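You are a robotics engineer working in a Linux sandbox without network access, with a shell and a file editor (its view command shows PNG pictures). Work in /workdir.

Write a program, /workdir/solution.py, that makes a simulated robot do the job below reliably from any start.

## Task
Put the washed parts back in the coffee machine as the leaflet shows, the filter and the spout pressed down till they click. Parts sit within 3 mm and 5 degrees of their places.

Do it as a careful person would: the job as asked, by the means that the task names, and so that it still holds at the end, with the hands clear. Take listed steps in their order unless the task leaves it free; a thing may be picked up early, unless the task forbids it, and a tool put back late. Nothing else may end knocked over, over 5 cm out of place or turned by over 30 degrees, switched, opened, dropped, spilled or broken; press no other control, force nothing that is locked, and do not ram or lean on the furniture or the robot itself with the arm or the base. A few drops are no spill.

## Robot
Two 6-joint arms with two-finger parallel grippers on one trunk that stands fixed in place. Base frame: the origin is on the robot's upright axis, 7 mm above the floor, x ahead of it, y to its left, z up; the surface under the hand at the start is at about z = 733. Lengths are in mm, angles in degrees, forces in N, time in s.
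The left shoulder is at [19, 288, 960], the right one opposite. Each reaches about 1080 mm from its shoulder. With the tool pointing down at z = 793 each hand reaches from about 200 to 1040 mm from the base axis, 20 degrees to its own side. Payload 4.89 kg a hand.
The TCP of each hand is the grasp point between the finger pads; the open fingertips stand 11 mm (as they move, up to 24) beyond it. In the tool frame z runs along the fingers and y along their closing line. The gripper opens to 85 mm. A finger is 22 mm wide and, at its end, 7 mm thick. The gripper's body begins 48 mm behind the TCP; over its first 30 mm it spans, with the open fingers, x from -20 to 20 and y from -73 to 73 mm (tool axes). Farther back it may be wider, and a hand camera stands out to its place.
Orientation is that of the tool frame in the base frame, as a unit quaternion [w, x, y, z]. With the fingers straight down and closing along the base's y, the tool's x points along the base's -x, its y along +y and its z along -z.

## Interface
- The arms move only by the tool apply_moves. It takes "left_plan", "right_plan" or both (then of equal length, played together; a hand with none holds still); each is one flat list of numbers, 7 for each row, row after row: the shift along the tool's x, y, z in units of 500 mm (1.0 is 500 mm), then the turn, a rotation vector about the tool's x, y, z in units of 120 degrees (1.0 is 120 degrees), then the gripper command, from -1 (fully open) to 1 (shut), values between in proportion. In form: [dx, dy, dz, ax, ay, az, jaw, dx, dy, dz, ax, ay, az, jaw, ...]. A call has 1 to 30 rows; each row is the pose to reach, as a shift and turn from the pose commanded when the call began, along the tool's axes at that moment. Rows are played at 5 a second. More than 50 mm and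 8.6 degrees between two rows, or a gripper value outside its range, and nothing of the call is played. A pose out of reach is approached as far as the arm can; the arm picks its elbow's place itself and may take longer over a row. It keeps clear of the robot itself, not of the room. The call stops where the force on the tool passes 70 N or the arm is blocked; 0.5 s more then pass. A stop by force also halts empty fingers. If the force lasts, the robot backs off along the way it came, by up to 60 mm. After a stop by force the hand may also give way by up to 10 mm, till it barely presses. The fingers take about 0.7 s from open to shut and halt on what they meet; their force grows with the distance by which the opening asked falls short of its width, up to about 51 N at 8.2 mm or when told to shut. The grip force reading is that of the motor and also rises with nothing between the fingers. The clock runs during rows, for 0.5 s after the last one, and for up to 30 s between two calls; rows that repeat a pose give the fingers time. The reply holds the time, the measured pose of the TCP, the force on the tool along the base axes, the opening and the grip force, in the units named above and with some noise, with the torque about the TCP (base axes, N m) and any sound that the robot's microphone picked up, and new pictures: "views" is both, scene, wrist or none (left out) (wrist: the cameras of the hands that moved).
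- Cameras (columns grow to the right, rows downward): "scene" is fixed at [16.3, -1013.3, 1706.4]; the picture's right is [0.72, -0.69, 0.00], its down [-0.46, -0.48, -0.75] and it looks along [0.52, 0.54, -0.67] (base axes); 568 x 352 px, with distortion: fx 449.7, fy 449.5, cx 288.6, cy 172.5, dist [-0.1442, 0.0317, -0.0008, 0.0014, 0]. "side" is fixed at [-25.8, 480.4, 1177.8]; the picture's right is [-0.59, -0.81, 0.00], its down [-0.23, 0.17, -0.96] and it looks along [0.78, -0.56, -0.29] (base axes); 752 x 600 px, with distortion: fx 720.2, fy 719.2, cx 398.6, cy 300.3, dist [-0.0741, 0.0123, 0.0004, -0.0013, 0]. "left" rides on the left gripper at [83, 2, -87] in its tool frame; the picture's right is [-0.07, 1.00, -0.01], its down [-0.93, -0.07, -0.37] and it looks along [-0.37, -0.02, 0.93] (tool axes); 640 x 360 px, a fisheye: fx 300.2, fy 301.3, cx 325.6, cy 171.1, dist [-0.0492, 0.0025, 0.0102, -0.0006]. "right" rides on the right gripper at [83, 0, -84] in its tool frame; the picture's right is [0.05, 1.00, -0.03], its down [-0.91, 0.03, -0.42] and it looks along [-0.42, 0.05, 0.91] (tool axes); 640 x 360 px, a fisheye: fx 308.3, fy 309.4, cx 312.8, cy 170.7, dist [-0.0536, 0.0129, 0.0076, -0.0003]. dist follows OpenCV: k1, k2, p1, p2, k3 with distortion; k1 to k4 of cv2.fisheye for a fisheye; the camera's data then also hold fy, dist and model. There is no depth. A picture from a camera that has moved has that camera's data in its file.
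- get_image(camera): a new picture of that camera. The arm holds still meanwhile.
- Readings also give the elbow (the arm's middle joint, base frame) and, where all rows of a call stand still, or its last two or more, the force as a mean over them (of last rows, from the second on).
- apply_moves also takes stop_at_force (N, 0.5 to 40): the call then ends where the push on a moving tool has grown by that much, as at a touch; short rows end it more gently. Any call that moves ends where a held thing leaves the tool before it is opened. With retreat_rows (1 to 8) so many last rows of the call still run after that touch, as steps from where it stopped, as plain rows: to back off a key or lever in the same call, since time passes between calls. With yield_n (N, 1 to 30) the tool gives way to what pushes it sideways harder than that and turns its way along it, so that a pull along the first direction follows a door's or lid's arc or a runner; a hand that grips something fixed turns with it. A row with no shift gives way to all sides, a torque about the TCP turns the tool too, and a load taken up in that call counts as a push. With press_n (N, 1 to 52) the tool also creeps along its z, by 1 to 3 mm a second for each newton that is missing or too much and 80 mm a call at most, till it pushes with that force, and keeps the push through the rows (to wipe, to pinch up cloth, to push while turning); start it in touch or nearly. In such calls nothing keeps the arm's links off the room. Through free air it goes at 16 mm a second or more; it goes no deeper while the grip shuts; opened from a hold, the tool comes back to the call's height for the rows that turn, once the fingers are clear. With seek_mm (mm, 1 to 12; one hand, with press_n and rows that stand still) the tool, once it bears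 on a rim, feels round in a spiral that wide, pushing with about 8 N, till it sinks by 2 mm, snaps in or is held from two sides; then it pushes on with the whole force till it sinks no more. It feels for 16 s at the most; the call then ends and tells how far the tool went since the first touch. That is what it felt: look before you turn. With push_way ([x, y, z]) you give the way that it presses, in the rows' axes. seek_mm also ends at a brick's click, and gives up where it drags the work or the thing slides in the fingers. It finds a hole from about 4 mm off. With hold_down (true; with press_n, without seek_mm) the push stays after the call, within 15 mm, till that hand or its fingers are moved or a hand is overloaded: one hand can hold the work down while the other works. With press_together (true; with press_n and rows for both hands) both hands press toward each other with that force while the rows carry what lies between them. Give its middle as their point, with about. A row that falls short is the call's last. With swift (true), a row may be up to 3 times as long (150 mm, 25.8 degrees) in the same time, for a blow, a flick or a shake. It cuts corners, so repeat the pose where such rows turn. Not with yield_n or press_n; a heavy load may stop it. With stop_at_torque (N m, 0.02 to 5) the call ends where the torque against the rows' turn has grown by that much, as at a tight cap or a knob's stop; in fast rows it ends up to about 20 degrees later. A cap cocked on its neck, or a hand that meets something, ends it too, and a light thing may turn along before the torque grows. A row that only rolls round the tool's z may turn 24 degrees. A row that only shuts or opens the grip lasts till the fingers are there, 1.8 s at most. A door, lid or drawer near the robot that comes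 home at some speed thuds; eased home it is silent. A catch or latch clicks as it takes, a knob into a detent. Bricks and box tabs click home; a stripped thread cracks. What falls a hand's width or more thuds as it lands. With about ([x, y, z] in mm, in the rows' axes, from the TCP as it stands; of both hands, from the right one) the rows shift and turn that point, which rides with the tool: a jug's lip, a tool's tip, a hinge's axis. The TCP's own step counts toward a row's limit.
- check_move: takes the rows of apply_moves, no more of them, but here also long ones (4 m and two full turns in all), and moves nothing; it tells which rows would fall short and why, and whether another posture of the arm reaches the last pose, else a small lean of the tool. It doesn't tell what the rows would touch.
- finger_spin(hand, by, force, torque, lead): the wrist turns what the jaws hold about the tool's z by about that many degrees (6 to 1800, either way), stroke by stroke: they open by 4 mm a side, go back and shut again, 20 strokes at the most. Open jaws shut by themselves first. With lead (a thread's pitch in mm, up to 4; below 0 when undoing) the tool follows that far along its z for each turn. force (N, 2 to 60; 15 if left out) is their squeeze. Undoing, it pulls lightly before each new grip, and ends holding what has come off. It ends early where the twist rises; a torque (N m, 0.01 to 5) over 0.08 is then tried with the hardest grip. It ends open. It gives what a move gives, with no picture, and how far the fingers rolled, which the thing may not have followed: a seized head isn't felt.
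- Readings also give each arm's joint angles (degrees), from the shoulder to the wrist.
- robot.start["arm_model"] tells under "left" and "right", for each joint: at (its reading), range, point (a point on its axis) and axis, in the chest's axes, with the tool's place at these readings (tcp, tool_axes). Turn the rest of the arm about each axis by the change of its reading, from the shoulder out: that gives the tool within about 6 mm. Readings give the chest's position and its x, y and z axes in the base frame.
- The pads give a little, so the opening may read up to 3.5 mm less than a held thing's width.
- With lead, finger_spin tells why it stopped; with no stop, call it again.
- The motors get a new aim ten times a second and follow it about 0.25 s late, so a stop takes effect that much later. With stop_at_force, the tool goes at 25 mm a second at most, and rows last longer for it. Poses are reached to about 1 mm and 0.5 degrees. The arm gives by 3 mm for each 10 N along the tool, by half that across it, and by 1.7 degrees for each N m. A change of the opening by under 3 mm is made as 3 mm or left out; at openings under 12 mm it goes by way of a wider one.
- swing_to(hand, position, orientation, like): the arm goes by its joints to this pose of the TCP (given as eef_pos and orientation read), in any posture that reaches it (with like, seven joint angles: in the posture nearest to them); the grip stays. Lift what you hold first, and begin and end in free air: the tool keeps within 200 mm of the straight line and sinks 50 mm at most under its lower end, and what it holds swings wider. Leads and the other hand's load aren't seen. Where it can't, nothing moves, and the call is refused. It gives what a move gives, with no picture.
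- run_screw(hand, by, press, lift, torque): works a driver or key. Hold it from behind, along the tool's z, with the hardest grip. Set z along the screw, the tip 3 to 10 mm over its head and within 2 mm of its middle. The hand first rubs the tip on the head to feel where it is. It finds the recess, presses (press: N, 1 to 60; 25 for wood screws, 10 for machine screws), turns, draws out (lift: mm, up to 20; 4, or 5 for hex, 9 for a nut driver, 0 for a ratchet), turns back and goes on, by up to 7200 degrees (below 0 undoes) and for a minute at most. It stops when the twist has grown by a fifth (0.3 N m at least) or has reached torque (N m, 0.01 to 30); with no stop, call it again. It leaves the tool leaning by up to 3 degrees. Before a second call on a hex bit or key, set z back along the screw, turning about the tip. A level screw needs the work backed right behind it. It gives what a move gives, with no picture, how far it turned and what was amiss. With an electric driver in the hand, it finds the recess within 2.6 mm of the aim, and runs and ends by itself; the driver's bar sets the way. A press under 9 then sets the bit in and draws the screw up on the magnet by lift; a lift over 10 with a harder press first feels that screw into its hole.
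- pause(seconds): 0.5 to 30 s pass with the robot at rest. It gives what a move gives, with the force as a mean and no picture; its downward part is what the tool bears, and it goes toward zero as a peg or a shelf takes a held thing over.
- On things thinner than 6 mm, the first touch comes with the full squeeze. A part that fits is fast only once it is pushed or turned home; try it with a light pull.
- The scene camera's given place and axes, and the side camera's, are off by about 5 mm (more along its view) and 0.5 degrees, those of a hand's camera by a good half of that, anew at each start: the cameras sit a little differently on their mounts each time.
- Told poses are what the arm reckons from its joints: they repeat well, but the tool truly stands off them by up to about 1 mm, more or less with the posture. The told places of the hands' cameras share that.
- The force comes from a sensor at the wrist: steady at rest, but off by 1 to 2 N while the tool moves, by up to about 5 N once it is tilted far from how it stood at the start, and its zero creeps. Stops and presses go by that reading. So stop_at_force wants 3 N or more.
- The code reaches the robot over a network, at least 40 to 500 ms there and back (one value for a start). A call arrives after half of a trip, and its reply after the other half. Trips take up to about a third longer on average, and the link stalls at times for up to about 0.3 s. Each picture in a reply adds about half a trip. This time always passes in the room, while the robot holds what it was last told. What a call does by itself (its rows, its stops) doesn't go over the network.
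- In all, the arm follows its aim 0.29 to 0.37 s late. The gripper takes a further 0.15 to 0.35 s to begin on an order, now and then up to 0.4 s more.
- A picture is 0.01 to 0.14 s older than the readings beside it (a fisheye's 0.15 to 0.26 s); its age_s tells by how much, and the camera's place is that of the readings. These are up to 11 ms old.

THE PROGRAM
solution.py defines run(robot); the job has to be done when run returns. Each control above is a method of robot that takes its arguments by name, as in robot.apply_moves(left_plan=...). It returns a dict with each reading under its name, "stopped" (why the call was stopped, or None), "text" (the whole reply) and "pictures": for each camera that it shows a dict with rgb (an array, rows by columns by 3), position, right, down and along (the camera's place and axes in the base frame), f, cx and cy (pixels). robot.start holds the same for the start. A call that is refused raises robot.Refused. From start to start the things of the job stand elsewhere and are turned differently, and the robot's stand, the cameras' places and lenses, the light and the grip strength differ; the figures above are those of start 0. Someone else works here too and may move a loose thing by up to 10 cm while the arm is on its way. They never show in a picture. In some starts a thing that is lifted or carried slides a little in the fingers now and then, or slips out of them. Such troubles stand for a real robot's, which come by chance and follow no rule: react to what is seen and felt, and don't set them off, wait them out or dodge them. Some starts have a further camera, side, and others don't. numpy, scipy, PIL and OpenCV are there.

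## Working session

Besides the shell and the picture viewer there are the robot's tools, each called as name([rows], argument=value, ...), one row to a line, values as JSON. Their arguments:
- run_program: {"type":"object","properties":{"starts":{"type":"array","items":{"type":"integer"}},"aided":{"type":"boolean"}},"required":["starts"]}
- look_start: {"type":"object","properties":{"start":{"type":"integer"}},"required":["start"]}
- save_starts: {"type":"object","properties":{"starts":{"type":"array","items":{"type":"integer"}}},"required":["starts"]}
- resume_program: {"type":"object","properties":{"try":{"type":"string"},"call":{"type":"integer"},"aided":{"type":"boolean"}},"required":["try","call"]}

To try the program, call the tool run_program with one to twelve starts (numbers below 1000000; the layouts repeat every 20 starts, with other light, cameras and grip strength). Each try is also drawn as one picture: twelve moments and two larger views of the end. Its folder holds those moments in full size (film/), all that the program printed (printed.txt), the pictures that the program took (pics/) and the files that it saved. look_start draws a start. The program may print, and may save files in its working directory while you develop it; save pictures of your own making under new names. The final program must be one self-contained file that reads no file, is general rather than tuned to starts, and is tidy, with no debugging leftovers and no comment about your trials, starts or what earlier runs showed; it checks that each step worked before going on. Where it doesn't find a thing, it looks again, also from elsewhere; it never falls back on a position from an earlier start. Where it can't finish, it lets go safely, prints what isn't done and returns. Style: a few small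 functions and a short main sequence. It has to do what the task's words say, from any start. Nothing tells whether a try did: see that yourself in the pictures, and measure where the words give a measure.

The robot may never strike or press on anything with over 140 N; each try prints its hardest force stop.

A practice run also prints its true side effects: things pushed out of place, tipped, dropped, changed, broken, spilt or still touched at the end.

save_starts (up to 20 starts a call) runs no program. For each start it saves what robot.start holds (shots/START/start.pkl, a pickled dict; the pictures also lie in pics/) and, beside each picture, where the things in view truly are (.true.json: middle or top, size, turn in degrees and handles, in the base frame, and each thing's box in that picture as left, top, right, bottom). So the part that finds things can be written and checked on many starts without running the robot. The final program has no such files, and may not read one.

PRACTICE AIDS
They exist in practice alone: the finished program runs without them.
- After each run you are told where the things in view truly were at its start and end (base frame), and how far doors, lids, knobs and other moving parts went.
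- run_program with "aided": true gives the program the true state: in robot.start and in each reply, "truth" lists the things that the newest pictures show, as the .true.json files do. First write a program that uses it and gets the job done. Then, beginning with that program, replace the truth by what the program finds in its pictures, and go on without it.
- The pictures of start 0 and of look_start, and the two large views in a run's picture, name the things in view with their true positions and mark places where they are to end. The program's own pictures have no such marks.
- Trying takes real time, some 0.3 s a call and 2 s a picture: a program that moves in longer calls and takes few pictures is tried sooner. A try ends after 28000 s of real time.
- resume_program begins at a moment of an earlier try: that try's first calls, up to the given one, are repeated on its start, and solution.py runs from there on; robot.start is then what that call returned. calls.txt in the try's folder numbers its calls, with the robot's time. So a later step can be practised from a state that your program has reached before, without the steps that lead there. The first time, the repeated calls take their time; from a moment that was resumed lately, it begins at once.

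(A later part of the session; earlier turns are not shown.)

```bash
cd /workdir && cat src/e_planning.py
```

```text
# ---------------------------------------------------------------- planning

BACK_OFF = shift(-55 * Z)
LIFT = shift(20 * Z)
ROOMY = 25


class Scene:
    """Where things are believed to be."""

    def __init__(self):
        self.poses, self.seated, self.counter = {}, set(), COUNTER + 50
        self.footholds, self.border = [], np.array([[0, 0, 1e3]])
        self.suspects = []  # shapes and poses to keep clear of while a part is looked for
        self.tries, self.false_alarms = Counter(), Counter()

    def things(self, *but):
        return [(SHAPES[name], pose) for name, pose in self.poses.items() if name not in but]

    def middle(self, name):
        return carry(self.poses[name], SHAPES[name].centre)[0]

    def goal(self, name):
        """The pose that a part is to have, turned like the machine."""
        part = PARTS[name]
        return nearest(self.poses[part.base] @ shift(part.seat) @ likes(name), self.poses['machine'])

    def follow_machine(self, views, play, held=()):
        """The machine stands loose: see where it is now, and move what sits in it along."""
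        before = self.poses['machine']
        now = best_fit(SHAPES['machine'], before, views, [*self.things('machine'), *held], (play, play, .3, .01, .01, play / 3))
        for name in 'machine', *self.seated:
            self.poses[name] = shift((before - now)[2, 3] * Z) @ now @ inv(before) @ self.poses[name]

    def widen_border(self):
        self.footholds += [self.middle(name)[:2] for name in self.poses]
        self.border = ConvexHull([*self.footholds, *carry(self.poses['machine'], SHAPES['machine'].middle)[:, :2]]).equations

    def outside(self, points):
        """How far points lie beyond the stretch of counter that the job's things stand on."""
        return (points[..., :2] @ self.border[:, :2].T + self.border[:, 2]).max(-1)

    def gaps(self, middles, radii, things, limit=ROOMY):
        gaps = np.zeros(middles.shape[:-1]) + radii + limit
        for shape, pose in things:
            near = norm(middles - carry(pose, shape.centre), axis=-1) < shape.radius + gaps
            gaps[near] = np.minimum(gaps[near], shape.distance(carry(inv(pose), middles[near])))
        return gaps - radii

    def clearance(self, middles, radii, *but):
        """How far sets of balls stay from the counter, from the known things and from the clutter around them."""
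        ground = self.counter + np.clip(self.outside(middles) - 110, 0, 115)
        gaps = self.gaps(middles, radii, self.things(*but) + self.suspects)
        return np.minimum(gaps, middles[..., 2] - ground - radii).min(-1)

    def overlaps(self, name, pose):
        """Whether a part at this pose would share much of its room with another thing."""
        return np.mean(self.gaps(carry(pose, SHAPES[name].points), 0, self.things(name)) < 2) > .05

    def free_spots(self, name):
        """Places on the counter for a part; the roomier and the more on its way, the less each costs."""
        grid = np.stack(np.meshgrid(range(400, 1100, 15), range(-800, 600, 15), self.counter), -1).reshape(-1, 3)
        room = self.gaps(grid[:, None] + [8 * Z, 50 * Z], 0, self.things(name), 120).min(1)
        room = np.minimum(room, 30 - self.outside(grid)) - SHAPES[name].radius
        ends = np.array([self.middle(name), self.goal(name)[:3, 3]]) + 50 * Z
        while room.max() > 5:
            spot = grid[room.argmax()]
            direct = in_sight(spot + 70 * Z, ends, [(SHAPES['machine'], self.poses['machine'])])
            yield spot, 10 / (10 + room.max()) + (norm(ends - spot, axis=1) + 300 * ~direct) @ [1, 2] / 1500
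            room[norm(grid - spot, axis=1) < 70] = 0


@lru_cache
def likes(name, count=24):
    """The turns that leave a part looking the same; so many of them for a round one."""
    return turn(Z, np.linspace(0, 360, PARTS[name].symmetry or count, endpoint=False))


def nearest(poses, model):
    return poses[(poses * model)[:, :3, :3].sum((1, 2)).argmax()]


def apart(name, pose, other):
    """How far two poses of a part are apart, and by what angle."""
    centre = shift(SHAPES[name].centre)
    change = untwist(inv(other @ centre) @ nearest(pose @ likes(name, 720), other) @ centre)
    return norm(change[:3]), norm(change[3:])


@lru_cache
def rests(name, firmness=0):
    """The ways in which a part can lie on the counter, upright first, with its weight that far within its foot."""
    shape = SHAPES[name]
    cloud = np.stack(np.meshgrid(*np.linspace(shape.low, shape.high, 50).T), -1).reshape(-1, 3)
    balance = cloud[shape.tone_at(cloud) != AIR].mean(0)
    faces = ConvexHull(shape.points - balance).equations
    found = []
    for down in [-Z, *faces[np.argsort(-faces[:, 3]), :3]]:
        tip = aligned(down, -Z)
        height = ((shape.points - balance) @ down).max()
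        foot = carry(inv(tip), firmness * turn(Z, np.arange(0, 360, 45))[:, :3, 0] - height * Z)
        stable = (foot @ faces[:, :3].T + faces[:, 3]).max() < .05
        if stable and all((rest @ likes(name) @ np.r_[down, 0])[:, 2].min() > -.95 for rest in found):
            found.append(shift(height * Z) @ tip @ shift(-balance))
    return np.array(found)


@dataclass
class Grasp:
    pose: np.ndarray  # of the tool, in the part's frame
    hold: Hold
    cost: float

    @property
    def width(self):
        return self.hold.width


def pad_pose(hold, lean, flip, on_corner=False):
    """The tool's pose with the last 22 mm of the pads, or else their leading corner, right over a hold's point."""
    hand = turn(Z, hold.bearing) @ turn(X, hold.slant) @ turn(Y, lean) @ POINTING_DOWN @ turn(Z, flip)
    corner = hand[:3, :3] @ [11 * np.sign(round(hand[2, 0] * (hand[2, 2] - 1e-3), 6)), 0, 11]
    return shift(hold[:3] - corner * (1 if on_corner else Z)) @ hand @ shift((11 - fingertip(hold.width)) * Z)


@lru_cache
def grasps(name, tight):
    """The ways to hold a part; the more of the pads bears on it, and the nearer its middle, the cheaper."""
    shape, found = SHAPES[name], []
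    leans = np.union1d(range(-170, 181, 10), np.arange(-60, 60, 2.5) * tight)
    for hold, lean, flip in product(starmap(Hold, PARTS[name].holds), leans, (0, 180)):
        pose, width, tip = pad_pose(hold, lean, flip), hold.width, fingertip(hold.width)
        pad = np.array(list(product(range(-10, 11, 2), [width / 2 - 1, 1 - width / 2], tip - np.arange(1, 36, 2))))
        touch, balls = pad[shape.tone_at(carry(pose, pad)) != AIR], hand_balls(width + 2)
        if len(touch) > 22 and (shape.distance(carry(pose, balls[:, :3])) - balls[:, 3]).min() > 0:
            found.append(Grasp(pose, hold, (2 + norm(hold[:2]) / 10) / norm(touch.std(0)[::2]) + 30 / len(touch)))
    return found


def reach_cost(hand, tools, entries):
    """How awkward it is to work at these tool poses, and the joint angles there, backed off and at the entries."""
    joints = joint_angles(hand, np.array([tools, tools @ BACK_OFF, entries]))
    margin = joint_margin(joints).min(0)
    feasible = (margin > 2) & (np.ptp(joints, axis=0).max(-1) < 60)
    return np.where(feasible, 5 * (1 + tools[..., 2, 2]) + 8 / (5 + abs(margin)), np.inf), joints


class Station:
    """A place where a part is taken or put: its poses there, where it comes in from for each, and how much the fingers
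    open. A pose with an extra cost is one from which the part falls into place. costs holds, by hand, grasp and pose,
    what handling it there takes."""

    def __init__(self, choices, poses, entries, slack=16, cost=0, extra=0):
        self.poses, self.slack, self.cost, self.extra, self.checked = poses, slack, cost, extra, False
        self.choices, self.entries = choices, entries
        self.rate(None, 0, ())

    def rate(self, clearance, least, openings):
        held = np.array([grasp.pose for grasp in self.choices])
        widths, own = np.transpose([(grasp.width, grasp.cost) for grasp in self.choices])
        which, where = np.nonzero(held[:, :3, 2] @ self.poses[:, 2, :3].T < .01)
        self.costs = np.full((2, len(held), len(self.poses)), np.inf, np.float32)
        for hand, row in zip(SIDE, self.costs):
            cost, joints = reach_cost(hand, self.poses[where] @ held[which], self.entries[where] @ held[which])
            clear = np.where(np.isfinite(cost), ROOMY if openings else 2., -1.)
            for share, (end, opening), width in product((0, 1, .33, .67), zip(joints[1:], openings), np.unique(widths)):
                some = (clear > least) & (widths[which] == width)
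                angles, balls = (1 - share) * joints[0, some] + share * end[some], hand_balls(min(85, width + opening))
                clear[some] = np.minimum(clear[some], clearance(*arm_balls(hand, angles, balls)))
            row[which, where] = cost + own[which] + np.where(clear > least, 4 / (2 + abs(clear)), np.inf)
        self.costs += self.cost + self.extra
        self.putting, self.taking = self.costs.min(-1).ravel(), np.where(self.extra, np.inf, self.costs).min(-1).ravel()

    def check(self, scene, name, least):
        self.checked = True
        self.rate(lambda *balls: scene.clearance(*balls, name), least, (self.slack, 6))


def best_reach(scene, name, station):
    """The hand, the grasp and the pose with which it is easiest to work at a station."""
    station.check(scene, name, .5)
    if np.isinf(station.costs.min()):
        raise Trouble(f'no way to reach the {name}')
    side, index, k = np.unravel_index(station.costs.argmin(), station.costs.shape)
    return list(SIDE)[side], station.choices[index], station.poses[k]


def cheapest_way(graph, first, last):
    """The nodes that lead from first to last; only the first where none do."""
    onward, way = dijkstra(graph.T, indices=last, return_predecessors=True)[1], [first]
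    while onward[way[-1]] >= 0:
        way.append(onward[way[-1]])
    return way


def cheapest_chain(stations, *check):
    """Stations and grasps by turns that lead from the first station to the second; they are checked as needed."""
    while True:
        takes, puts = (sparse.csr_matrix(np.nan_to_num(costs, posinf=0)) for costs in zip(*((s.taking, s.putting) for s in stations)))
        way = cheapest_way(sparse.bmat([[None, takes], [puts.T, None]]), 0, 1)
        unchecked = [stations[k] for k in way[::2] if not stations[k].checked]
        if not unchecked:
            return [stations[k] for k in way[::2]], [node - len(stations) for node in way[1::2]]
        for station in unchecked:
            station.check(*check)


def ways_down(name, firmness):
    """Ways to leave a part on the counter. Each is a rest, followed by any poses from which it tips over into it."""
    upright, points = rests(name)[0], SHAPES[name].points
    yield from rests(name, firmness)[:, None]
    if np.ptp(points[:, 2]) < 32:
        tipped = np.vstack([turn(axis, [40, 50, 60]) for axis in (X, Y)[:1 + PARTS[name].symmetry]])
        yield np.array([upright, *shift(-carry(tipped, points).min(1) * Z) @ tipped])


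class Step(NamedTuple):
    hand: str
    grasp: Grasp
    slack: int  # how much wider than the part the fingers open
    taken: np.ndarray  # the part's pose as it is taken
    put: np.ndarray  # and as it is put down
    final: bool  # whether that is its seat


def plan(scene, name):
    """The next step of a part toward its seat, if need be by way of the counter."""
    part, goal, spots = PARTS[name], scene.goal(name), list(scene.free_spots(name))
    for tight in (False, True):
        choices = [replace(grasp, cost=grasp.cost + scene.tries[name, grasp.hold] ** 2 / 3) for grasp in grasps(name, tight)]
        here, seats, extra = scene.poses[name] @ likes(name), goal @ likes(name, 72 if tight else 24), 0
        entries = shift(goal[:3, :3] @ part.entry) @ seats
        if tight and not part.button:
            extra = np.repeat([0, .5], len(seats))
            seats, entries = np.vstack([seats, shift(part.mouth[2] * .55 * Z) @ seats]), np.vstack([entries] * 2)
        stations = [Station(choices, here, LIFT @ here, 10 if tight else 16), Station(choices, seats, entries, 7, 0, extra)]
        check = scene, name, .5 if tight else 2.5
        for station in stations:
            station.check(*check)
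        for way in ways_down(name, 0 if tight else 5) if all(np.isfinite(s.costs).any() for s in stations) else ():
            extra = np.repeat(6 * norm(way[:, 2, :3] - way[0, 2, :3], axis=1), len(likes(name)))
            for (spot, cost), yaw in product(spots, range(0, 360 // (part.symmetry or 12) if abs(way[-1, 2, 2]) > .99 else 360, 30)):
                poses = shift(spot) @ turn(Z, yaw) @ np.vstack(way[:, None] @ likes(name))
                stations.append(Station(choices, poses, LIFT @ poses, 16, cost, extra))
            chain, links = cheapest_chain(stations, *check)
            if links:
                side, index = divmod(links[0], len(choices))
                taken, put = (station.poses[station.costs[side, index].argmin()] for station in chain[:2])
                scene.tries[name, choices[index].hold] += 1
                return Step(list(SIDE)[side], choices[index], chain[0].slack, taken, put, chain[1] is stations[1])
    raise Trouble(f'no way to take the {name} to its seat')


def ladder(hand, pose):
    """Joint angles for a pose and for rungs above it, the tool leaning outward where the arm is too short."""
    hinge = unit(np.cross(pose[:3, 3] - SHOULDER * [1, SIDE[hand], 1], Z))
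    rungs = shift(pose[:3, 3] + np.arange(0, 400, 30)[:, None, None] * Z)
    joints = joint_angles(hand, rungs @ turn(hinge, np.arange(0, 60, 2)) @ shift(-pose[:3, 3]) @ pose)
    return [row[margin > 0][0] for row, margin in zip(joints, joint_margin(joints)) if margin.max() > 0]


def route(scene, hand, start, end, balls):
    """The legs, each a chain of tool poses, of a way up, across and down that keeps clear of things."""
    ups, downs = ladder(hand, start), ladder(hand, end)
    for i, j in sorted(product(range(len(ups)), range(len(downs))), key=lambda pair: sum(pair) + max(pair)):
        corners = ups[0], ups[i], downs[j], downs[0]
        path = np.vstack([np.linspace(a, b, 2 + int(norm((b - a) * [1, 1, .6, .4, .3, .15])))
                          for a, b in zip(corners, corners[1:])])
        middles, radii = arm_balls(hand, path, balls)
        clear = scene.clearance(middles, radii)
        needed = [min(clear[k] / 2, clear[k] - 1) + norm((middles - middles[k])[:, 0, :2], axis=1) / 5 for k in (0, -1)]
        if (clear >= np.minimum(np.minimum(*needed), ROOMY - 1)).all():
            return [arm_frames(hand, np.linspace(a, b, 12))[-1] for a, b in zip(corners, corners[1:])]
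    raise Trouble('no clear way')


class Lattice:
    """Places and turns for a load between two tool poses. A cell counts steps along the line between them, aside
    from it, and through the turn."""
    STEP = 20

    def __init__(self, scene, hand, start, end, balls, middle, long_way):
        self.scene, self.hand, self.start, self.balls = scene, hand, start, balls
        self.ends = carry(np.array([start, end]), middle[None])[:, 0]
        spin, line = untwist(end @ inv(start))[3:], (self.ends[1] - self.ends[0]) * [1, 1, 0] + 1e-3 * X
        spin = spin - 360 * long_way * unit(spin)
        self.last = np.array([norm(line) // self.STEP + 1, 0, norm(spin) // 15 + 1], int)
        self.axes = np.array([line / self.last[0], self.STEP * np.cross(Z, unit(line)), 0 * Z])
        self.spin = spin / self.last[2]
        self.room = scene.clearance(*arm_balls(hand, joint_angles(hand, np.array([start, end])), balls))

    def tools(self, cells, heights):
        places = self.ends[0] + cells @ self.axes + np.multiply.outer(heights, Z)
        return shift(places) @ turn(self.spin, cells[:, 2]) @ shift(-self.ends[0]) @ self.start

    def lowest(self, cells, heights, margin):
        """The least heights, from these up, at which the arm and the load are clear in each cell."""
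        away = norm((self.ends[0] + cells @ self.axes - self.ends[:, None])[..., :2], axis=-1)
        needed, blocked = np.minimum(margin, (self.room[:, None] - 2 + away / 6).min(0)), np.arange(len(cells))
        while len(blocked):
            some, blocked = blocked[:1000], blocked[1000:]
            joints = joint_angles(self.hand, self.tools(cells[some], heights[some]))
            within = (joint_margin(joints) > 1) & (heights[some] < 250)
            heights[some[~within]], some = np.inf, some[within]
            lack = needed[some] - self.scene.clearance(*arm_balls(self.hand, joints[within], self.balls))
            heights[some] += (lack > 0) * 10 * np.ceil(lack / 10)
            blocked = np.r_[blocked, some[lack > 0]]
        return heights

    def legs(self):
        """The way on which a load that slipped would fall least, and farthest from the counter's edge; or None."""
        cells = np.array(list(product(range(-7, self.last[0] + 8), range(-17, 18), range(self.last[2] + 1))))
        cells = cells[self.scene.outside(self.ends[0] + cells @ self.axes) < 50]
        first, last = (np.flatnonzero((cells == cell).all(1))[0] for cell in (0, self.last))
        bottoms = np.array([min(carry(tool, self.balls[:, :3])[:, 2] - self.balls[:, 3]) for tool in self.tools(cells, 0)])
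        floors = (self.scene.counter + 11 - bottoms).round()
        heights = self.lowest(cells, floors.copy(), 10)
        heights[[first, last]] = self.ends[:, 2] - self.ends[0, 2]
        brink = np.maximum(self.scene.outside(self.ends[0] + cells @ self.axes) + 70, 0) / 45
        harm = (1 + abs(heights - floors) / 20) * (1 + brink ** 3)
        pairs = KDTree(cells).query_pairs(1.8, output_type='ndarray')
        a, b = pairs[np.isfinite(heights[pairs]).all(1)].T
        lengths = self.STEP * norm(cells[a] - cells[b], axis=1) + abs(heights[a] - heights[b])
        for _ in range(60):
            graph = sparse.csr_matrix(((harm[a] + harm[b]) * lengths, (a, b)), (len(cells),) * 2)
            way = np.array(cheapest_way(graph + graph.T, first, last))
            steps = np.linspace(cells[way[:-1]], cells[way[1:]], 4, axis=1)
            planned = np.maximum(heights[way[:-1]], heights[way[1:]])
            levels = self.lowest(steps.reshape(-1, 3), planned.repeat(4), 4).reshape(-1, 4).max(1)
            snags = np.flatnonzero(levels > planned + 25)
            if not len(snags):
                runs = [self.tools(np.vstack(steps[list(run)]), level) for level, run in groupby(range(len(steps)), levels.item)]
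                return [leg for run in runs for leg in (run[:1], run)]
            harm[way[[*snags, *snags + 1]]] *= 10


def low_route(scene, hand, start, end, balls, middle):
    """The legs of a way for a load: low over the counter if there is one."""
    ends = joint_angles(hand, np.array([start, end]))
    if joint_margin(ends).min() > 0:
        halfway = arm_frames(hand, ends.mean(0))[-1]
        long_way = untwist(halfway @ inv(start))[3:] @ untwist(end @ inv(start))[3:] < -1000
        legs = Lattice(scene, hand, start, end, balls, middle, long_way).legs()
        if legs:
            return [*legs, [end]]
    return route(scene, hand, start, end, balls)
```

```bash
cd /workdir && cat src/f_robot.py src/g_finding.py
```

```text
# ---------------------------------------------------------------- moving

ROW_UNITS = np.repeat([500, 120], 3)
PARKED = {hand: shift([330, 600 * side, 1130]) @ turn(Z, -25 * side) @ turn(Y, -25) @ POINTING_DOWN
          for hand, side in SIDE.items()}


def camera_pose(picture):
    pose = shift(picture['position'])
    pose[:3, :3] = Rotation.from_matrix(np.transpose([picture[k] for k in ('right', 'down', 'along')])).as_matrix()
    return pose


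def rows_between(start, end, step, angle):
    change = untwist(inv(start) @ end)
    return max(norm(change[:3]) / step, norm(change[3:]) / angle)


def rows_along(poses, step, angle, ease=1):
    """Poses along a chain, at most step and angle apart, that gather and lose speed over so many rows."""
    marks = np.cumsum([0, *(rows_between(a, b, step, angle) + 1e-6 for a, b in zip(poses, poses[1:]))])
    speeds = np.convolve(np.ones(int(marks[-1]) + 1), np.ones(min(int(marks[-1]) + 1, ease)))
    places = np.interp(speeds.cumsum() / speeds.sum(), marks / marks[-1], range(len(poses))) - 1e-9
    return [poses[k] @ twist((place - k) * untwist(inv(poses[k]) @ poses[k + 1])) for place, k in zip(places, places.astype(int))]


class Arm:
    """One arm. While it holds a part, load is its name and held its pose in the tool's frame."""

    def __init__(self, robot, hand, scene):
        self.robot, self.hand, self.scene, self.reply = robot, hand, scene, robot.start
        self.opening, self.load, self.held = self.width, None, None
        self.camera_error, self.clicks = np.eye(4), 0
        self.mount = inv(self.pose) @ camera_pose(robot.start['pictures'].get(hand) or self.picture())

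    def reading(self, name):
        return self.reply[f'{self.hand}_{name}']

    @property
    def pose(self):
        axes = Rotation.from_quat(np.roll(self.reading('orientation'), -1))
        return twist(np.r_[self.reading('eef_pos'), axes.as_rotvec(degrees=True)])

    @property
    def width(self):
        return int(np.clip(round(self.reading('grip_width')), 0, 85))

    def play(self, poses, **options):
        """Move the tool through the poses, and tell whether something stopped it."""
        for first in range(0, len(poses), 23):
            batch = rows_along([self.pose, poses[first]], 48, 8) + poses[first + 1:first + 23]
            rows = [[*untwist(inv(self.pose) @ pose) / ROW_UNITS, 1 - self.opening / 42.5] for pose in batch + batch[-1:] * 2]
            try:
                self.reply = self.robot.apply_moves(**{f'{self.hand}_plan': np.ravel(rows).round(7).tolist()}, **options)
            except self.robot.Refused as refusal:
                raise Trouble(refusal)
            self.clicks += any(f'heard: {sound}' in self.reply['text'] for sound in ('snap', 'click'))
            if self.load and 'left the tool' in str(self.reply['stopped']):
                self.release(self.pose @ self.held)
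                raise Trouble('it slipped out of the fingers')
            if self.reply['stopped']:
                return True
        return False

    def slide(self, target, step=5, force=8, **options):
        """Go straight to a pose, and tell whether the tool met something on the way."""
        return self.play(rows_along([self.pose, target], step, 3), stop_at_force=force, **options)

    def follow(self, legs):
        """Go along the legs of a way, slower with a load."""
        poses = [self.pose]
        for leg in legs:
            poses += rows_along([poses[-1], *leg], 20 if self.load else 46, 7.5, 3)
        if self.play(poses[1:]) or norm((self.pose - poses[-1])[:3, 3]) > 8:
            raise Trouble(f'the {self.hand} arm was held up')

    def press(self, way, force, stroke=0 * Z, **options):
        poses = [self.pose] * 3 + rows_along([self.pose, shift(stroke) @ self.pose], 4, 3, 4)
        return self.play(poses, press_n=force, push_way=(way @ self.pose[:3, :3]).tolist(), **options)

    def grip(self, opening):
        self.opening = min(opening, 85)
        self.play([self.pose] * 2)

    def release(self, pose, slack=16):
        """Leave the load at a pose, and draw the open hand back."""
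        self.scene.poses[self.load], self.load = pose, None
        self.grip(max(self.width + slack, 12))
        self.slide(self.pose @ BACK_OFF, force=20)

    def picture(self):
        self.play([self.pose], views='wrist')
        return self.reply['pictures'][self.hand]


class Cell(Scene):
    """The scene with the robot in it."""

    def __init__(self, robot):
        super().__init__()
        self.arms, self.first_views = {hand: Arm(robot, hand, self) for hand in SIDE}, []

    @property
    def clicks(self):
        return sum(arm.clicks for arm in self.arms.values())

    @property
    def busy_arm(self):
        return max(self.arms.values(), key=lambda arm: norm(arm.pose - PARKED[arm.hand]))

    def travel(self, arm, target):
        """Take a hand and its load to a pose through free air, with the other arm out of the way."""
        other = self.arms[OTHER[arm.hand]]
        if target is not PARKED[arm.hand] and norm(other.pose - PARKED[other.hand]) > 10:
            self.travel(other, PARKED[other.hand])
        if arm.load:
            shape, sunk = SHAPES[arm.load], inv(target) @ shift(-9 * Z) @ target @ arm.held
            points = np.vstack([carry(arm.held, shape.points[::4]), carry(sunk, shape.points[2::4])])
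            balls = np.vstack([hand_balls(arm.width), np.pad(points, ((0, 0), (0, 1)))])
            arm.follow(low_route(self, arm.hand, arm.pose, target, balls, carry(arm.held, shape.centre)[0]))
        else:
            arm.follow(route(self, arm.hand, arm.pose, target, np.vstack([hand_balls(arm.width), hand_balls(arm.opening)])))

    def arm_for(self, place):
        return self.arms['left' if place[1] > 0 else 'right']

    def park(self):
        for arm in self.arms.values():
            self.travel(arm, PARKED[arm.hand])

    def view(self, arm):
        picture = arm.picture()
        hands = [(finger_shape(each.width), each.pose) for each in self.arms.values()]
        return View(picture, arm.hand, camera_pose(picture) @ arm.camera_error, hands)

    def stance(self, arm, eye, target):
        """A tool pose, free from above, at which the hand's camera looks from eye to target; or None."""
        tools = shift(eye) @ aligned(Z, unit(target - eye)) @ turn(Z, np.arange(0, 360, 10)) @ inv(arm.mount)
        joints = joint_angles(arm.hand, tools)
        tools, joints = tools[joint_margin(joints) > 8], joints[joint_margin(joints) > 8]
        middles, radii = arm_balls(arm.hand, joints, np.vstack([hand_balls(85), hand_balls(arm.opening)]))
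        for rise in (0, 50, 100):
            free = self.clearance(middles + rise * Z, radii) > ROOMY - 1
            tools, middles = tools[free], middles[free]
        return min(tools, key=itemgetter((2, 2)), default=None)

    def view_from(self, arm, tool):
        self.travel(arm, tool)
        arm.opening = 85
        return self.view(arm)

    def look(self, arm, eye, target):
        """A view of target from as near to eye as the arm can bring its camera."""
        inward = unit((SHOULDER * [1, SIDE[arm.hand], 1] - eye) * [1, 1, 0])
        for back, up in sorted(product(range(0, 400, 25), range(0, 200, 25)), key=norm):
            tool = self.stance(arm, eye + back * inward + up * Z, target)
            if tool is not None:
                return self.view_from(arm, tool)
        raise Trouble('no place to look from')

    def look_round(self, arm, points, distance, count, *but):
        """Views of some points, from directions that show many of them and differ widely."""
        middle, choices = points.mean(0), []
        for bearing, slant, further in product(range(0, 360, 30), (15, 35, 55), (1, 1.4, 2)):
            way = (turn(Z, bearing) @ turn(Y, slant))[:3, 2]
            tool = self.stance(arm, middle + further * distance * way, middle)
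            if tool is not None:
                shown = in_sight(middle + further * distance * way, points, self.things(*but)).mean()
                choices.append((way, tool, (shown + .1) / further))
        if not choices:
            raise Trouble('no place to look from')
        ways, tools, merits = map(np.array, zip(*choices))
        novelty = 1
        for _ in range(count):
            novelty = np.minimum(novelty, norm(ways - unit((arm.pose @ arm.mount)[:3, 3] - middle), axis=1))
            effort = np.array([rows_between(arm.pose, tool, 46, 7.8) for tool in tools])
            yield self.view_from(arm, tools[(merits * novelty / (40 + effort)).argmax()])


# ---------------------------------------------------------------- finding things

# Eyes and targets of the left hand's round over the counter, with x toward the machine; the right one's mirrors it.
TOUR = np.array([[(560, 420, 410), (760, 380, 0)], [(540, 150, 410), (740, 110, 0)], [(640, 130, 310), (860, 20, 50)],
                 [(780, 130, 350), (780, 110, 0)], [(900, 220, 350), (860, 130, 0)], [(880, 450, 350), (850, 380, 0)],
                 [(700, 330, 380), (900, 280, 0)]])
SEEN = .3


def reddest_place(views):
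    grid = np.stack(np.meshgrid(range(500, 1150, 5), range(-900, 700, 5), COUNTER + 110), -1)[:, :, 0]
    votes = sum(sample(np.float32(v.image[..., 0] > 1.7 * v.image[..., 1] + 3), v.project(grid)) for v in views)
    return grid.reshape(-1, 3)[ndimage.gaussian_filter(votes ** 2, 7).argmax()] - 110 * Z


def facing(place):
    """The frame at the height of a place whose x runs from the robot's axis toward it."""
    return shift(place[2] * Z) @ turn(Z, np.degrees(np.arctan2(place[1], place[0])))


def tour(cell, frame):
    return [cell.look(arm, *carry(frame, stop * [1, SIDE[hand], 1])) for hand, arm in cell.arms.items() for stop in TOUR]


def best_match(name, views, sweep, rest, yaws, count, things=(), rise=.01):
    """The best likeness of a large thing in a sweep, and its pose."""
    shape = SHAPES[name]
    poses = [best_fit(shape, pose, views, things, (12, 12, rise, .01, .01, 3)) for pose in sweep.candidates(shape, rest, yaws, count)]
    return max(((likeness(shape, pose, views, things), pose) for pose in poses), key=itemgetter(0))


def find_machine(cell):
    """Look the counter over till the machine is found, and set the cameras and the heights right by it."""
    cell.park()
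    views = [cell.view(arm) for arm in cell.arms.values()]
    for swing in (0, 15, -15):
        views += tour(cell, facing(reddest_place(views)) @ turn(Z, swing))
        sweep = Sweep(views, shift(reddest_place(views)), (260, 260))
        machine = best_match('machine', views, sweep, shift(-67 * Y), np.arange(0, 360, 4), 3, rise=8)[1]
        machine = calibrate(machine, views, UPRIGHT)[0]
        if likeness(SHAPES['machine'], machine, views) > .45:
            break
    else:
        raise Trouble('the machine was not found')
    cell.poses['machine'], cell.counter = machine, machine[2, 3] + 10
    top = carry(machine, MACHINE_TOP)[0]
    machine = shift((touch(cell, 'machine', top) - top[2]) * Z) @ machine
    cell.poses['machine'], errors = calibrate(machine, views, ON_COUNTER)
    cell.counter = machine[2, 3]
    for hand, arm in cell.arms.items():
        arm.camera_error = errors[hand]
    return views


def locate_parts(scene, views, sweep):
    """Place the parts where the views bear out most of their edges, no two in one spot."""
    finds, things = [], scene.things()
    for name, part in PARTS.items():
        shape = SHAPES[name]
        for rest in rests(name)[:2 if name == 'filter' else 1]:
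            yaws = np.arange(0, 360 / (part.symmetry or 60) if rest[2, 2] > .99 else 360, 6)
            for pose in sweep.candidates(shape, rest, yaws, 7):
                middle = carry(pose, shape.centre)
                near = sorted(views, key=lambda v: (not v.unhidden(middle, things)[0], norm(v.eye - middle)))[:8]
                pose = fit(shape, pose, near, things, reaches=(4, 3, 2))
                score = likeness(shape, pose, near, things)
                if score > SEEN:
                    finds.append(((score - .25) * len(shape.edges(inv(rest)[:3] @ [300, 400, 900, 1])[0]), name, pose))
    for _, name, pose in sorted(finds, key=itemgetter(0), reverse=True):
        if name not in scene.poses and not scene.overlaps(name, pose):
            scene.poses[name] = pose


def survey(cell):
    """Find the machine, the leaflet and the parts."""
    views = cell.first_views = find_machine(cell)
    frame = facing(cell.poses['machine'][:3, 3])
    sweep = Sweep(views, frame @ shift((norm(cell.middle('machine')[:2]) + 280) * X), (160, 600))
    score, leaflet = best_match('leaflet', views, sweep, turn(X, -30), np.arange(-150, -30, 1.5), 8, cell.things())
    if score > .5:
        cell.poses['leaflet'] = leaflet
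    locate_parts(cell, views, Sweep(views, frame @ shift(830 * X), (340, 660)))
    cell.widen_border()


def fresh_places(cell, name, views, last):
    """Places where a lost part may be, the likeliest first: those with stray edges that weren't there at the start,
    and the one under where it was last."""
    step, low = 4.5, cell.poses['machine'][:3, 3] - [430, 760, 0]
    now, before = (np.hstack([reduce(np.maximum, edge_volume(*sight, low + step * strip * Y, (192, 48, 45), step))
                              for strip in range(0, 336, 48)])
                   for sight in ((views, cell.things(name)), (cell.first_views, cell.things(*PARTS))))
    fresh = now - np.maximum(ndimage.maximum_filter(before, 3) + .1, .3)
    fresh[fresh > 0] *= cell.gaps(low + step * np.argwhere(fresh > 0), 0, cell.things(name)) > 4
    fresh = ndimage.gaussian_filter(fresh.clip(0), SHAPES[name].radius / 9, mode='constant')
    peaks = (fresh == ndimage.maximum_filter(fresh, 19)) & (fresh > 0)
    places, fall = low + step * np.argwhere(peaks), np.linspace(last, last - 400 * Z, 80)
    places = places[np.argsort(-fresh[peaks] / (150 + norm(places - last, axis=1)) ** 2)]
    return [*places[:1], fall[(cell.clearance(fall[:, None], 12, name) < 0).argmax()] + 20 * Z, *places[1:4]]


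def laid_flat(scene, name, pose):
    """The nearest pose in which a part rests on the counter alone."""
    centre = SHAPES[name].centre
    rest = max(np.vstack(rests(name)[:, None] @ likes(name, 360)), key=lambda rest: rest[2, :3] @ pose[2, :3])
    flat = aligned(pose[:3, :3] @ rest[2, :3], Z) @ pose
    flat[:3, 3] = *(flat[:, 3] + (pose - flat) @ [*centre, 1])[:2], scene.counter + rest[2, 3]
    return flat


def recognise(scene, name, views, place):
    """How much the views speak for a part lying near a place, and its pose."""
    shape, things = SHAPES[name], scene.things(name)
    masks = [view.unexplained(things) for view in views]

    def credit(pose):
        shares, counts = np.transpose([view.support(shape, pose, things, mask) for view, mask in zip(views, masks)])
        points = carry(pose, shape.points)
        afloat = min(points[:, 2].min() - scene.counter, scene.gaps(points, 0, things).clip(0).min())
        return (shares - .27 - .05 * max(0, abs(afloat) - 1.5)) @ counts / np.sqrt(counts.sum() + 10)

    guesses = islice(likely_poses(scene, name, views, place), 20)
    best = max((best_fit(shape, pose, views, things, ASKEW) for pose in guesses), key=credit)
    flat = best_fit(shape, laid_flat(scene, name, best), views, things, AT_REST)
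    return credit(best), flat if credit(flat) > .88 * credit(best) else best


def search(cell, name, last_pose):
    """Find a lost part, however it lies."""
    shape, cell.suspects, finds = SHAPES[name], [], []
    views = tour(cell, facing(cell.poses['machine'][:3, 3]))
    cell.follow_machine(views, 4)
    places = fresh_places(cell, name, views, carry(last_pose, shape.centre)[0])
    cell.suspects = [(shape, shift(place - shape.centre)) for place in places]
    for place in places:
        with suppress(Trouble):
            close = list(cell.look_round(cell.arm_for(place), place + 15 * DIRECTIONS, 150 + shape.radius, 6))
            finds.append(recognise(cell, name, close, place))
        credit, pose = max(finds, key=itemgetter(0), default=(0, None))
        if credit > shape.radius / 6:
            break
    cell.suspects = []
    if credit < 1:
        raise Trouble('it was not found')
    cell.poses[name] = pose
    cell.false_alarms[name] += max(apart(name, pose, last_pose)) < 5
    if max(apart(name, pose, cell.goal(name))) < 5:
        cell.seated.add(name)
    cell.widen_border()


def tell_ends(cell):
    """The spout's ends differ only underneath: look at its feet to see which way round it lies."""
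    feet, pose, others = Shape(*SPOUT_FEET), cell.poses['spout'], cell.things('spout')
    views = list(cell.look_round(cell.arm_for(pose[:3, 3]), carry(pose, feet.points), 170, 3))
    pose = confirm(cell, 'spout', pose, views)
    ways = [best_fit(SHAPES['spout'], pose @ turn(Z, yaw), views, others, AT_REST) for yaw in (0, 180)]
    cell.poses['spout'] = max(ways, key=lambda way: likeness(feet, way, views, [(SHAPES['spout'], way), *others]))
```

```bash
cd /workdir && cat src/h_handling.py src/i_main.py; cat dev/q13.py; cat dev/hooks.py
```

```text
# ---------------------------------------------------------------- handling

AT_REST = (2.5, 2.5, .7, .3, .3, 3)
SLIPPED = (.6, .6, 3, 1, 1, .7)
SWUNG = (1.5, .3, 3, 1.5, 5, 4)
IN_SEAT = (.5, .5, .01, .01, .01, .5)
IN_RING = (.5, .5, .3, .01, .01, 6)
ASKEW = (2.5, 2.5, 3, 6, 6, 6)


def touch(cell, name, point, forces=(), stroke=0 * Z):
    """Set shut fingertips down on a point of a thing and press with each force in turn till it clicks, standing
    still or along a stroke; gives the height at which they came to bear."""
    shut = Hold(0, 0, 0, 0, 0)
    choices = [Grasp(pad_pose(shut, lean, flip, on_corner=True), shut, 0) for lean in range(0, 60, 5) for flip in (0, 180)]
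    poses = shift(point) @ turn(Z, np.arange(0, 360, 10))
    hand, tips, pose = best_reach(cell, name, Station(choices, poses, LIFT @ shift(stroke) @ poses, slack=0))
    arm, tool, clicks = cell.arms[hand], pose @ tips.pose, cell.clicks
    arm.opening = 0
    cell.travel(arm, LIFT @ tool)
    arm.slide(shift(5 * Z) @ tool) or arm.slide(shift(-10 * Z) @ tool, 1, 3)
    height = (arm.pose @ inv(tips.pose))[2, 3]
    for force in forces:
        if cell.clicks == clicks:
            arm.press(-Z, force, stroke)
    arm.slide(LIFT @ LIFT @ arm.pose, force=30)
    return height


def draw_out(cell, name):
    """Draw a part that lies cramped on the counter toward more room, under the fingertips."""
    shape, pose = SHAPES[name], cell.poses[name]
    points, above = carry(pose, shape.points), cell.middle(name) + 200 * Z
    depth = shape.cast(carry(inv(pose), above)[0], -pose[2:3, :3])[0][0]
    if points[:, 2].min() < cell.counter + 3 and np.isfinite(depth):
        strokes = 50 * turn(Z, np.arange(0, 360, 10))[:, :3, 0]
        moved = points + np.linspace(strokes / 3, strokes, 3)[:, :, None]
        room = cell.gaps(moved, 0, cell.things(name), 60).min(-1) - cell.outside(moved).mean(-1) / 4
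        touch(cell, name, above - depth * Z, [4], strokes[room.sum(0).argmax()])


def confirm(cell, name, pose, views):
    """The pose of a loose part as the views show it; the last one has to bear it out."""
    shape, things = SHAPES[name], cell.things(name)
    pose = best_fit(shape, pose, views, things, AT_REST)
    if likeness(shape, pose, views[-1:], things) < SEEN * .7 ** cell.false_alarms[name]:
        raise Trouble('it is not where it was')
    cell.poses[name] = pose
    return pose


def pick(cell, arm, name, step):
    """Close in on a part, making sure at each stage that it is still there, and grip it."""
    grasp, pose = step.grasp, step.taken
    arm.opening = min(85, grasp.width + step.slack)
    cell.travel(arm, pose @ grasp.pose @ BACK_OFF)
    view = cell.view(arm)
    tool = confirm(cell, name, pose, [view]) @ grasp.pose
    try:
        if arm.slide(tool @ shift(-35 * Z)) or arm.slide(tool, force=6):
            raise Trouble('the fingers met something')
        tool = confirm(cell, name, pose, [view, cell.view(arm)]) @ grasp.pose
        arm.slide(tool)
        arm.grip(0)
        if abs(arm.width - grasp.width) > min(4, grasp.width - 1):
            raise Trouble('the grip missed it')
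    except Trouble:
        arm.grip(max(arm.width + 6, grasp.width + step.slack))
        arm.slide(arm.pose @ BACK_OFF, force=30)
        raise
    arm.load, arm.held = name, twist(untwist(inv(arm.pose) @ tool) * [1, 0, 1, 0, 1, 0]) @ inv(grasp.pose)
    cell.seated.discard(name)
    del cell.poses[name]


def bring(cell, arm, pose):
    """Lift the load and carry it to a pose."""
    arm.slide(LIFT @ arm.pose, force=20)
    cell.travel(arm, pose @ inv(arm.held))


def set_down(cell, arm, pose):
    """Put the load on the counter, and see that it stays."""
    name = arm.load
    bring(cell, arm, LIFT @ pose)
    arm.slide(shift(-6 * Z) @ pose @ inv(arm.held), 1, 3)
    arm.release(pose)
    confirm(cell, name, pose, [cell.view(arm)])


def clear_hands(cell):
    """Lower whatever is still held till it bears on something, leave it there, and park the arms."""
    for arm in cell.arms.values():
        with suppress(Trouble):
            if arm.load:
                arm.slide(shift((cell.counter - arm.pose[2, 3]) * Z) @ arm.pose, 3, 4)
                arm.release(arm.pose @ arm.held)
        with suppress(Trouble):
            cell.travel(arm, PARKED[arm.hand])


def aim(cell, arm, gripped):
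    """Take a view, and see in it where the machine stands and whether the load has shifted since it was gripped."""
    views, shape, firm = [cell.view(arm)], SHAPES[arm.load], arm.pose @ gripped
    cell.follow_machine(views, 1.5, [(shape, firm)])
    slid = best_fit(shape, shift(-4 * Z) @ firm, views, cell.things(), SLIPPED, shift(arm.pose[:3, 3]))
    swung = best_fit(shape, shift(-2 * Z) @ firm, views, cell.things(), SWUNG, arm.pose)
    merits = [(likeness(shape, pose, views, cell.things()) - doubt, pose) for pose, doubt in ((firm, 0), (slid, .03), (swung, .12))]
    arm.held = inv(arm.pose) @ max(merits, key=itemgetter(0))[1]


def ease_in(arm, target, out, depth):
    """Move the load into its seat, feeling for the way if need be. Tell whether it is within the seat's depth; one
    that is felt to be held in may seem to stand prouder, as it can have slid in the fingers."""
    def proud():
        return (arm.pose @ arm.held - target)[:3, 3] @ out

    beyond = shift(-(proud() + 4) * out) @ arm.pose
    if out @ Z < .5:
        arm.slide(beyond, 2, 4.5, yield_n=2)
        return proud() < 4
    if arm.slide(beyond, 2, 7) and not PARTS[arm.load].button:
        arm.press(-out, 10)
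    held_in = proud() > min(depth - 2, 6) and arm.press(-out, 10, seek_mm=4)
    return proud() < max(depth - 2, 8 * held_in)


def withdraw(arm, pose, out):
    """Draw the load straight out of its seat, as far as a pose."""
    arm.slide(shift(max(0, (pose - arm.pose @ arm.held)[:3, 3] @ out) * out) @ arm.pose, force=20)


def seat(cell, arm, pose):
    """Bring the load to its seat by eye, and ease it in by feel."""
    name, part, gripped, axes = arm.load, PARTS[arm.load], arm.held, cell.poses['machine'][:3, :3]
    entry, mouth = np.array([part.entry, part.mouth]) @ axes.T - (pose - cell.goal(name))[:3, 3]
    out, local = axes @ unit(np.array(part.mouth)).round(), inv(cell.poses['machine']) @ pose
    if norm(np.cross((arm.pose @ arm.held - pose)[:3, 3], out)) < 6:
        withdraw(arm, shift(mouth) @ pose, out)
    bring(cell, arm, shift(entry) @ pose)
    for higher in (0, 3, -3):
        aim(cell, arm, gripped)
        target = cell.poses['machine'] @ local
        arm.slide(shift(mouth + 11 * out + higher * Z) @ target @ inv(arm.held), force=5)
        if ease_in(arm, target, out, mouth @ out):
            cell.seated.add(name)
            return arm.release(cell.goal(name), 7)
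        withdraw(arm, shift(entry - 5 * out) @ target, out)
        arm.slide(shift(entry) @ target @ inv(arm.held))
    raise Trouble(f'the {name} does not go in')


def sits(cell, name, views):
    """Whether the views show a part in its seat; its pose is set to what they show."""
    cell.follow_machine(views, 4)
    shape, goal, things = SHAPES[name], cell.goal(name), cell.things(name)
    home, free = fit(shape, goal, views, things, IN_SEAT, reaches=(3, 2)), best_fit(shape, goal, views, things, ASKEW)
    as_home, as_free = (likeness(shape, pose, views, things) for pose in (home, free))
    if max(as_home, as_free) < SEEN * .8 ** cell.false_alarms[name]:
        raise Trouble('it is not in its seat')
    well = as_home > .95 * as_free or np.less(apart(name, free, goal), (3, 4.5)).all()
    cell.poses[name] = home if well else free
    return well


def inspect(cell, name):
    """Whether a part sits in its seat, seen from three sides, and from more where these leave a doubt."""
    views = [cell.view(cell.busy_arm)]
    for view in cell.look_round(cell.busy_arm, carry(cell.goal(name), SHAPES[name].points), 170, 4, name):
        views.append(view)
        if len(views) % 2 and sits(cell, name, views):
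            return True
    return False


def pinch_handle(cell):
    """Shut the fingers where the jug's handle belongs, which turns the jug right."""
    seat, choices = cell.goal('jug')[None], [grasp for grasp in grasps('jug', True) if grasp.hold == JUG_HANDLE]
    hand, grasp, pose = best_reach(cell, 'jug', Station(choices, seat, seat, slack=30))
    arm, tool = cell.arms[hand], pose @ grasp.pose
    arm.opening = grasp.width + 30
    cell.travel(arm, tool @ BACK_OFF)
    if not arm.slide(tool, force=5):
        arm.grip(grasp.width + 1)
        arm.grip(grasp.width + 20)
    arm.slide(tool @ BACK_OFF, force=20)


def square_jug(cell):
    """The jug turns freely in its ring: see that its handle still points the right way."""
    for _ in range(3):
        with suppress(Trouble):
            handle = carry(cell.goal('jug'), JUG_HANDLE[:3] + 15 * DIRECTIONS)
            views = list(cell.look_round(cell.busy_arm, handle, 180, 2, 'jug'))
            cell.follow_machine(views, 2)
            seen = best_fit(SHAPES['jug'], cell.goal('jug'), views, cell.things('jug'), IN_RING, cell.goal('jug'))
            if apart('jug', seen, cell.goal('jug'))[1] < 2.5:
                return
            pinch_handle(cell)
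    print('The jug may not be turned quite right.')


# ---------------------------------------------------------------- the job

def move(cell, name):
    """Take a part one step toward its seat; where that fails, put it back."""
    if name == 'spout' and name not in cell.seated:
        tell_ends(cell)
    try:
        step = plan(cell, name)
    except Trouble:
        draw_out(cell, name)
        raise
    arm = cell.arms[step.hand]
    pick(cell, arm, name, step)
    try:
        (seat if step.final else set_down)(cell, arm, step.put)
    finally:
        if arm.load:
            set_down(cell, arm, step.taken)


def is_home(cell, name, clicks):
    """Whether a part sits in its seat; one that has to click is pressed down if it hasn't yet."""
    button, sitting = PARTS[name].button, inspect(cell, name)
    if button and sitting and cell.clicks == clicks:
        touch(cell, name, carry(cell.poses[name], np.array(button))[0], (20, 35, 50))
    if sitting and 'jug' in (name, PARTS[name].base):
        square_jug(cell)
    return cell.clicks > clicks if button else sitting


def install(cell, name):
    """Work on a part till it is seen in its seat. After any trouble it is looked for anew."""
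    last_pose, clicks, reason = cell.goal(name), cell.clicks, 'it does not stay'
    for _ in range(14):
        try:
            if name not in cell.poses:
                search(cell, name, last_pose)
            if name in cell.seated and is_home(cell, name, clicks):
                return
            move(cell, name)
        except Trouble as trouble:
            clear_hands(cell)
            last_pose, reason = cell.poses.pop(name, last_pose), trouble
            cell.seated.discard(name)
    raise Trouble(f'the {name} is not in its seat: {reason}')


def run(robot):
    cell, to_do = Cell(robot), list(PARTS)
    try:
        survey(cell)
        for name in PARTS:
            install(cell, name)
            to_do.remove(name)
        for name in 'grid', 'tank_lid', 'frother_lid', 'holder':  # these lie loose on top: see that they stayed
            install(cell, name)
    except Trouble as trouble:
        print(f'Stopped, as {trouble}. Not put in: {to_do}')
    finally:
        clear_hands(cell)
from p1 import *
import off
for H in (Hold(-54,0,50,0,14),Hold(-58,0,62,0,14)):
  PARTS['jug'].holds=[H]; grasps.cache_clear(); o=[]
  for s in range(20):
    sc=scene_of(s)
    for n in list(PARTS)[:9]: sc.poses[n]=sc.goal(n)
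    g=sc.goal('jug')[None]
    try: h,G,P=best_reach(sc,'jug',Station(grasps('jug',True),g,g,30)); o.append(f'{s}:{h[0]}{tilt(P@G.pose)}')
    except Trouble: o.append(f'{s}:NO')
  print(len(grasps('jug',True)),*o)
# appended to development builds: logging only
import pickle as _pk, time as _tm, sys as _sys, traceback as _tb
np.set_printoptions(precision=1, suppress=True, linewidth=200)
_log = open('log.txt', 'w'); _print = print; _st = dict(n=0, k=0, t=0, truth={})
def print(*a, **k): _print(*a, **k, file=_log, flush=True)
_NAMES = dict(bin='capsule bin', tray='drip tray', grid='cup grid', tank='water tank', filter='water filter', tank_lid='tank lid', jug='milk frother jug', whisk='frother whisk', frother_lid='frother lid', holder='capsule holder', spout='coffee spout', machine='coffee machine')
class _Robot:
    def __init__(s, r): s.r, s.start, s.Refused = r, r.start, r.Refused; s.f = open('replies.txt', 'w')
    def apply_moves(s, **k):
        t0 = _tm.time(); r = s.r.apply_moves(**k); _st['k'] += _tm.time() - t0; _st['n'] += 1; _st['t'] = r['time']; h = 'left' if 'left_plan' in k else 'right'
        if r.get('truth'): _st['truth'] = {t['name']: t for t in r['truth']}
        who = '/'.join(f.name for f in _tb.extract_stack()[-5:-2])
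        extra = [l for l in r['text'].split('\n') if not l.startswith(('left_', 'right_', 'time', 'chest', 'left joints', 'right joints')) and 'joints allow' not in l]
        _print(_st['n'], r['time'], '(%.1f)' % (_tm.time() - t0), who, {a: b for a, b in k.items() if 'plan' not in a}, r[h + '_eef_pos'], 'F', r[h + '_contact_force'], 'w', r[h + '_grip_width'], 'elbow', r[h + '_joint angles'][3], *extra, file=s.f, flush=True)
        for l in extra:
            if 'heard' in l or 'left the tool' in l or 'its limit' in l: print(f' [#{_st["n"]} {l[:60]}]')
        return r
def _state(c): return dict(poses=dict(c.poses), counter=c.counter, footholds=c.footholds, border=c.border, other={k: v for k, v in vars(c).items() if k not in ('tries', 'suspects', 'robot', 'arms', 'view_from', 'first_views', 'views')}, arms={h: {k: v for k, v in vars(a).items() if k not in ('robot', 'reply', 'scene')} for h, a in c.arms.items()})
_view = Cell.view
def _v(c, arm):
    v = _view(c, arm)
    _pk.dump(dict(_state(c), pic=v.picture, hand=arm.hand, pose=v.pose, tools={h: (a.width, a.pose) for h, a in c.arms.items()}, truth=_st['truth'], who='/'.join(f.name for f in _tb.extract_stack()[-4:-1])), open(f'v{_st["n"]:04d}.pkl', 'wb'))
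    return v
Cell.view = _v
_plan = plan
def plan(c, n):
    _pk.dump(_state(c), open(f's{_st["n"]:04d}.pkl', 'wb')); r = _plan(c, n); h, g, sl, a, b, last = r; tl = lambda T: round(np.degrees(np.arccos(np.clip(-(T @ g.pose)[2, 2], -1, 1))))
    print(f'#{_st["n"]} t{_st["t"]:.0f} {n} {h} {'*' * (sl < 16)}w{g.width} tilt {tl(a)}>{tl(b)}', 'seat' if last is True else b[:3, 3].round()); return r
_search = search
def search(c, n, *p):
    k = _st['n']; _search(c, n, *p); print(f' search #{k}', n, c.middle(n), 'up', c.poses[n][2, :3], _err(n, c.poses[n]))
def _err(n, P):
    t = _st['truth'].get(_NAMES[n])
    if not t: return ''
    return f"ERR {(carry(P, SHAPES[n].centre)[0] - t['centre']) @ P[:3, :3]} tilt {np.degrees(np.arccos(np.clip(P[2, 2], -1, 1))):.0f}/{t['tilt']}"
_recognise = recognise
def recognise(c, n, V, p):
    r = _recognise(c, n, V, p); print(f'  rec #{_st["n"]}', carry(inv(c.poses['machine']), p)[0].round(), 'C %.1f' % r[0]); return r
_aim = aim
def aim(c, a, g):
    M = c.poses['machine']; _aim(c, a, g); h = a.held; _st['aim'] = f' #{_st["n"]} slid {(a.pose @ h - a.pose @ g)[2, 3]:.1f} M {untwist(inv(M) @ c.poses["machine"])[:2]} ' + _err(a.load, a.pose @ h)
_ease_in = ease_in
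def ease_in(a, target, out, depth):
    n = _st['n']; r = _ease_in(a, target, out, depth); print(_st['aim'], 'in' if r else 'FAIL', 'SEEK' * ('first touch' in a.reply['text']), untwist(inv(target) @ a.pose @ a.held)[:3]); return r
_sits = sits
def sits(c, n, V):
    r = _sits(c, n, V); S = SHAPES[n]; P = best_fit(S, c.goal(n), V, c.things(n), ASKEW)
    print(' sits' if r else ' ASKEW', np.array(apart(n, P, c.goal(n))), '%.2f' % likeness(S, P, V, c.things(n)), _err(n, c.goal(n))); return r
def _ti(s, why): Exception.__init__(s, why); print(f' !#{_st["n"]}', str(why)[:100], '@' + '/'.join(f.name for f in _tb.extract_stack()[-4:-1]))
Trouble.__init__ = _ti
_survey = survey
def survey(c):
    _survey(c); print('survey', _err('machine', c.poses['machine']), 'counter %.1f' % c.counter, 'missing', set(SHAPES) - set(c.poses))
_run = run
def run(robot):
    t0 = _tm.time()
    try: _run(_Robot(robot))
    except Exception: print(_tb.format_exc()[-900:])
    print('calls', _st['n'], 'sim', _st['t'], 'real', round(_tm.time() - t0), 'in calls', round(_st['k']))
```

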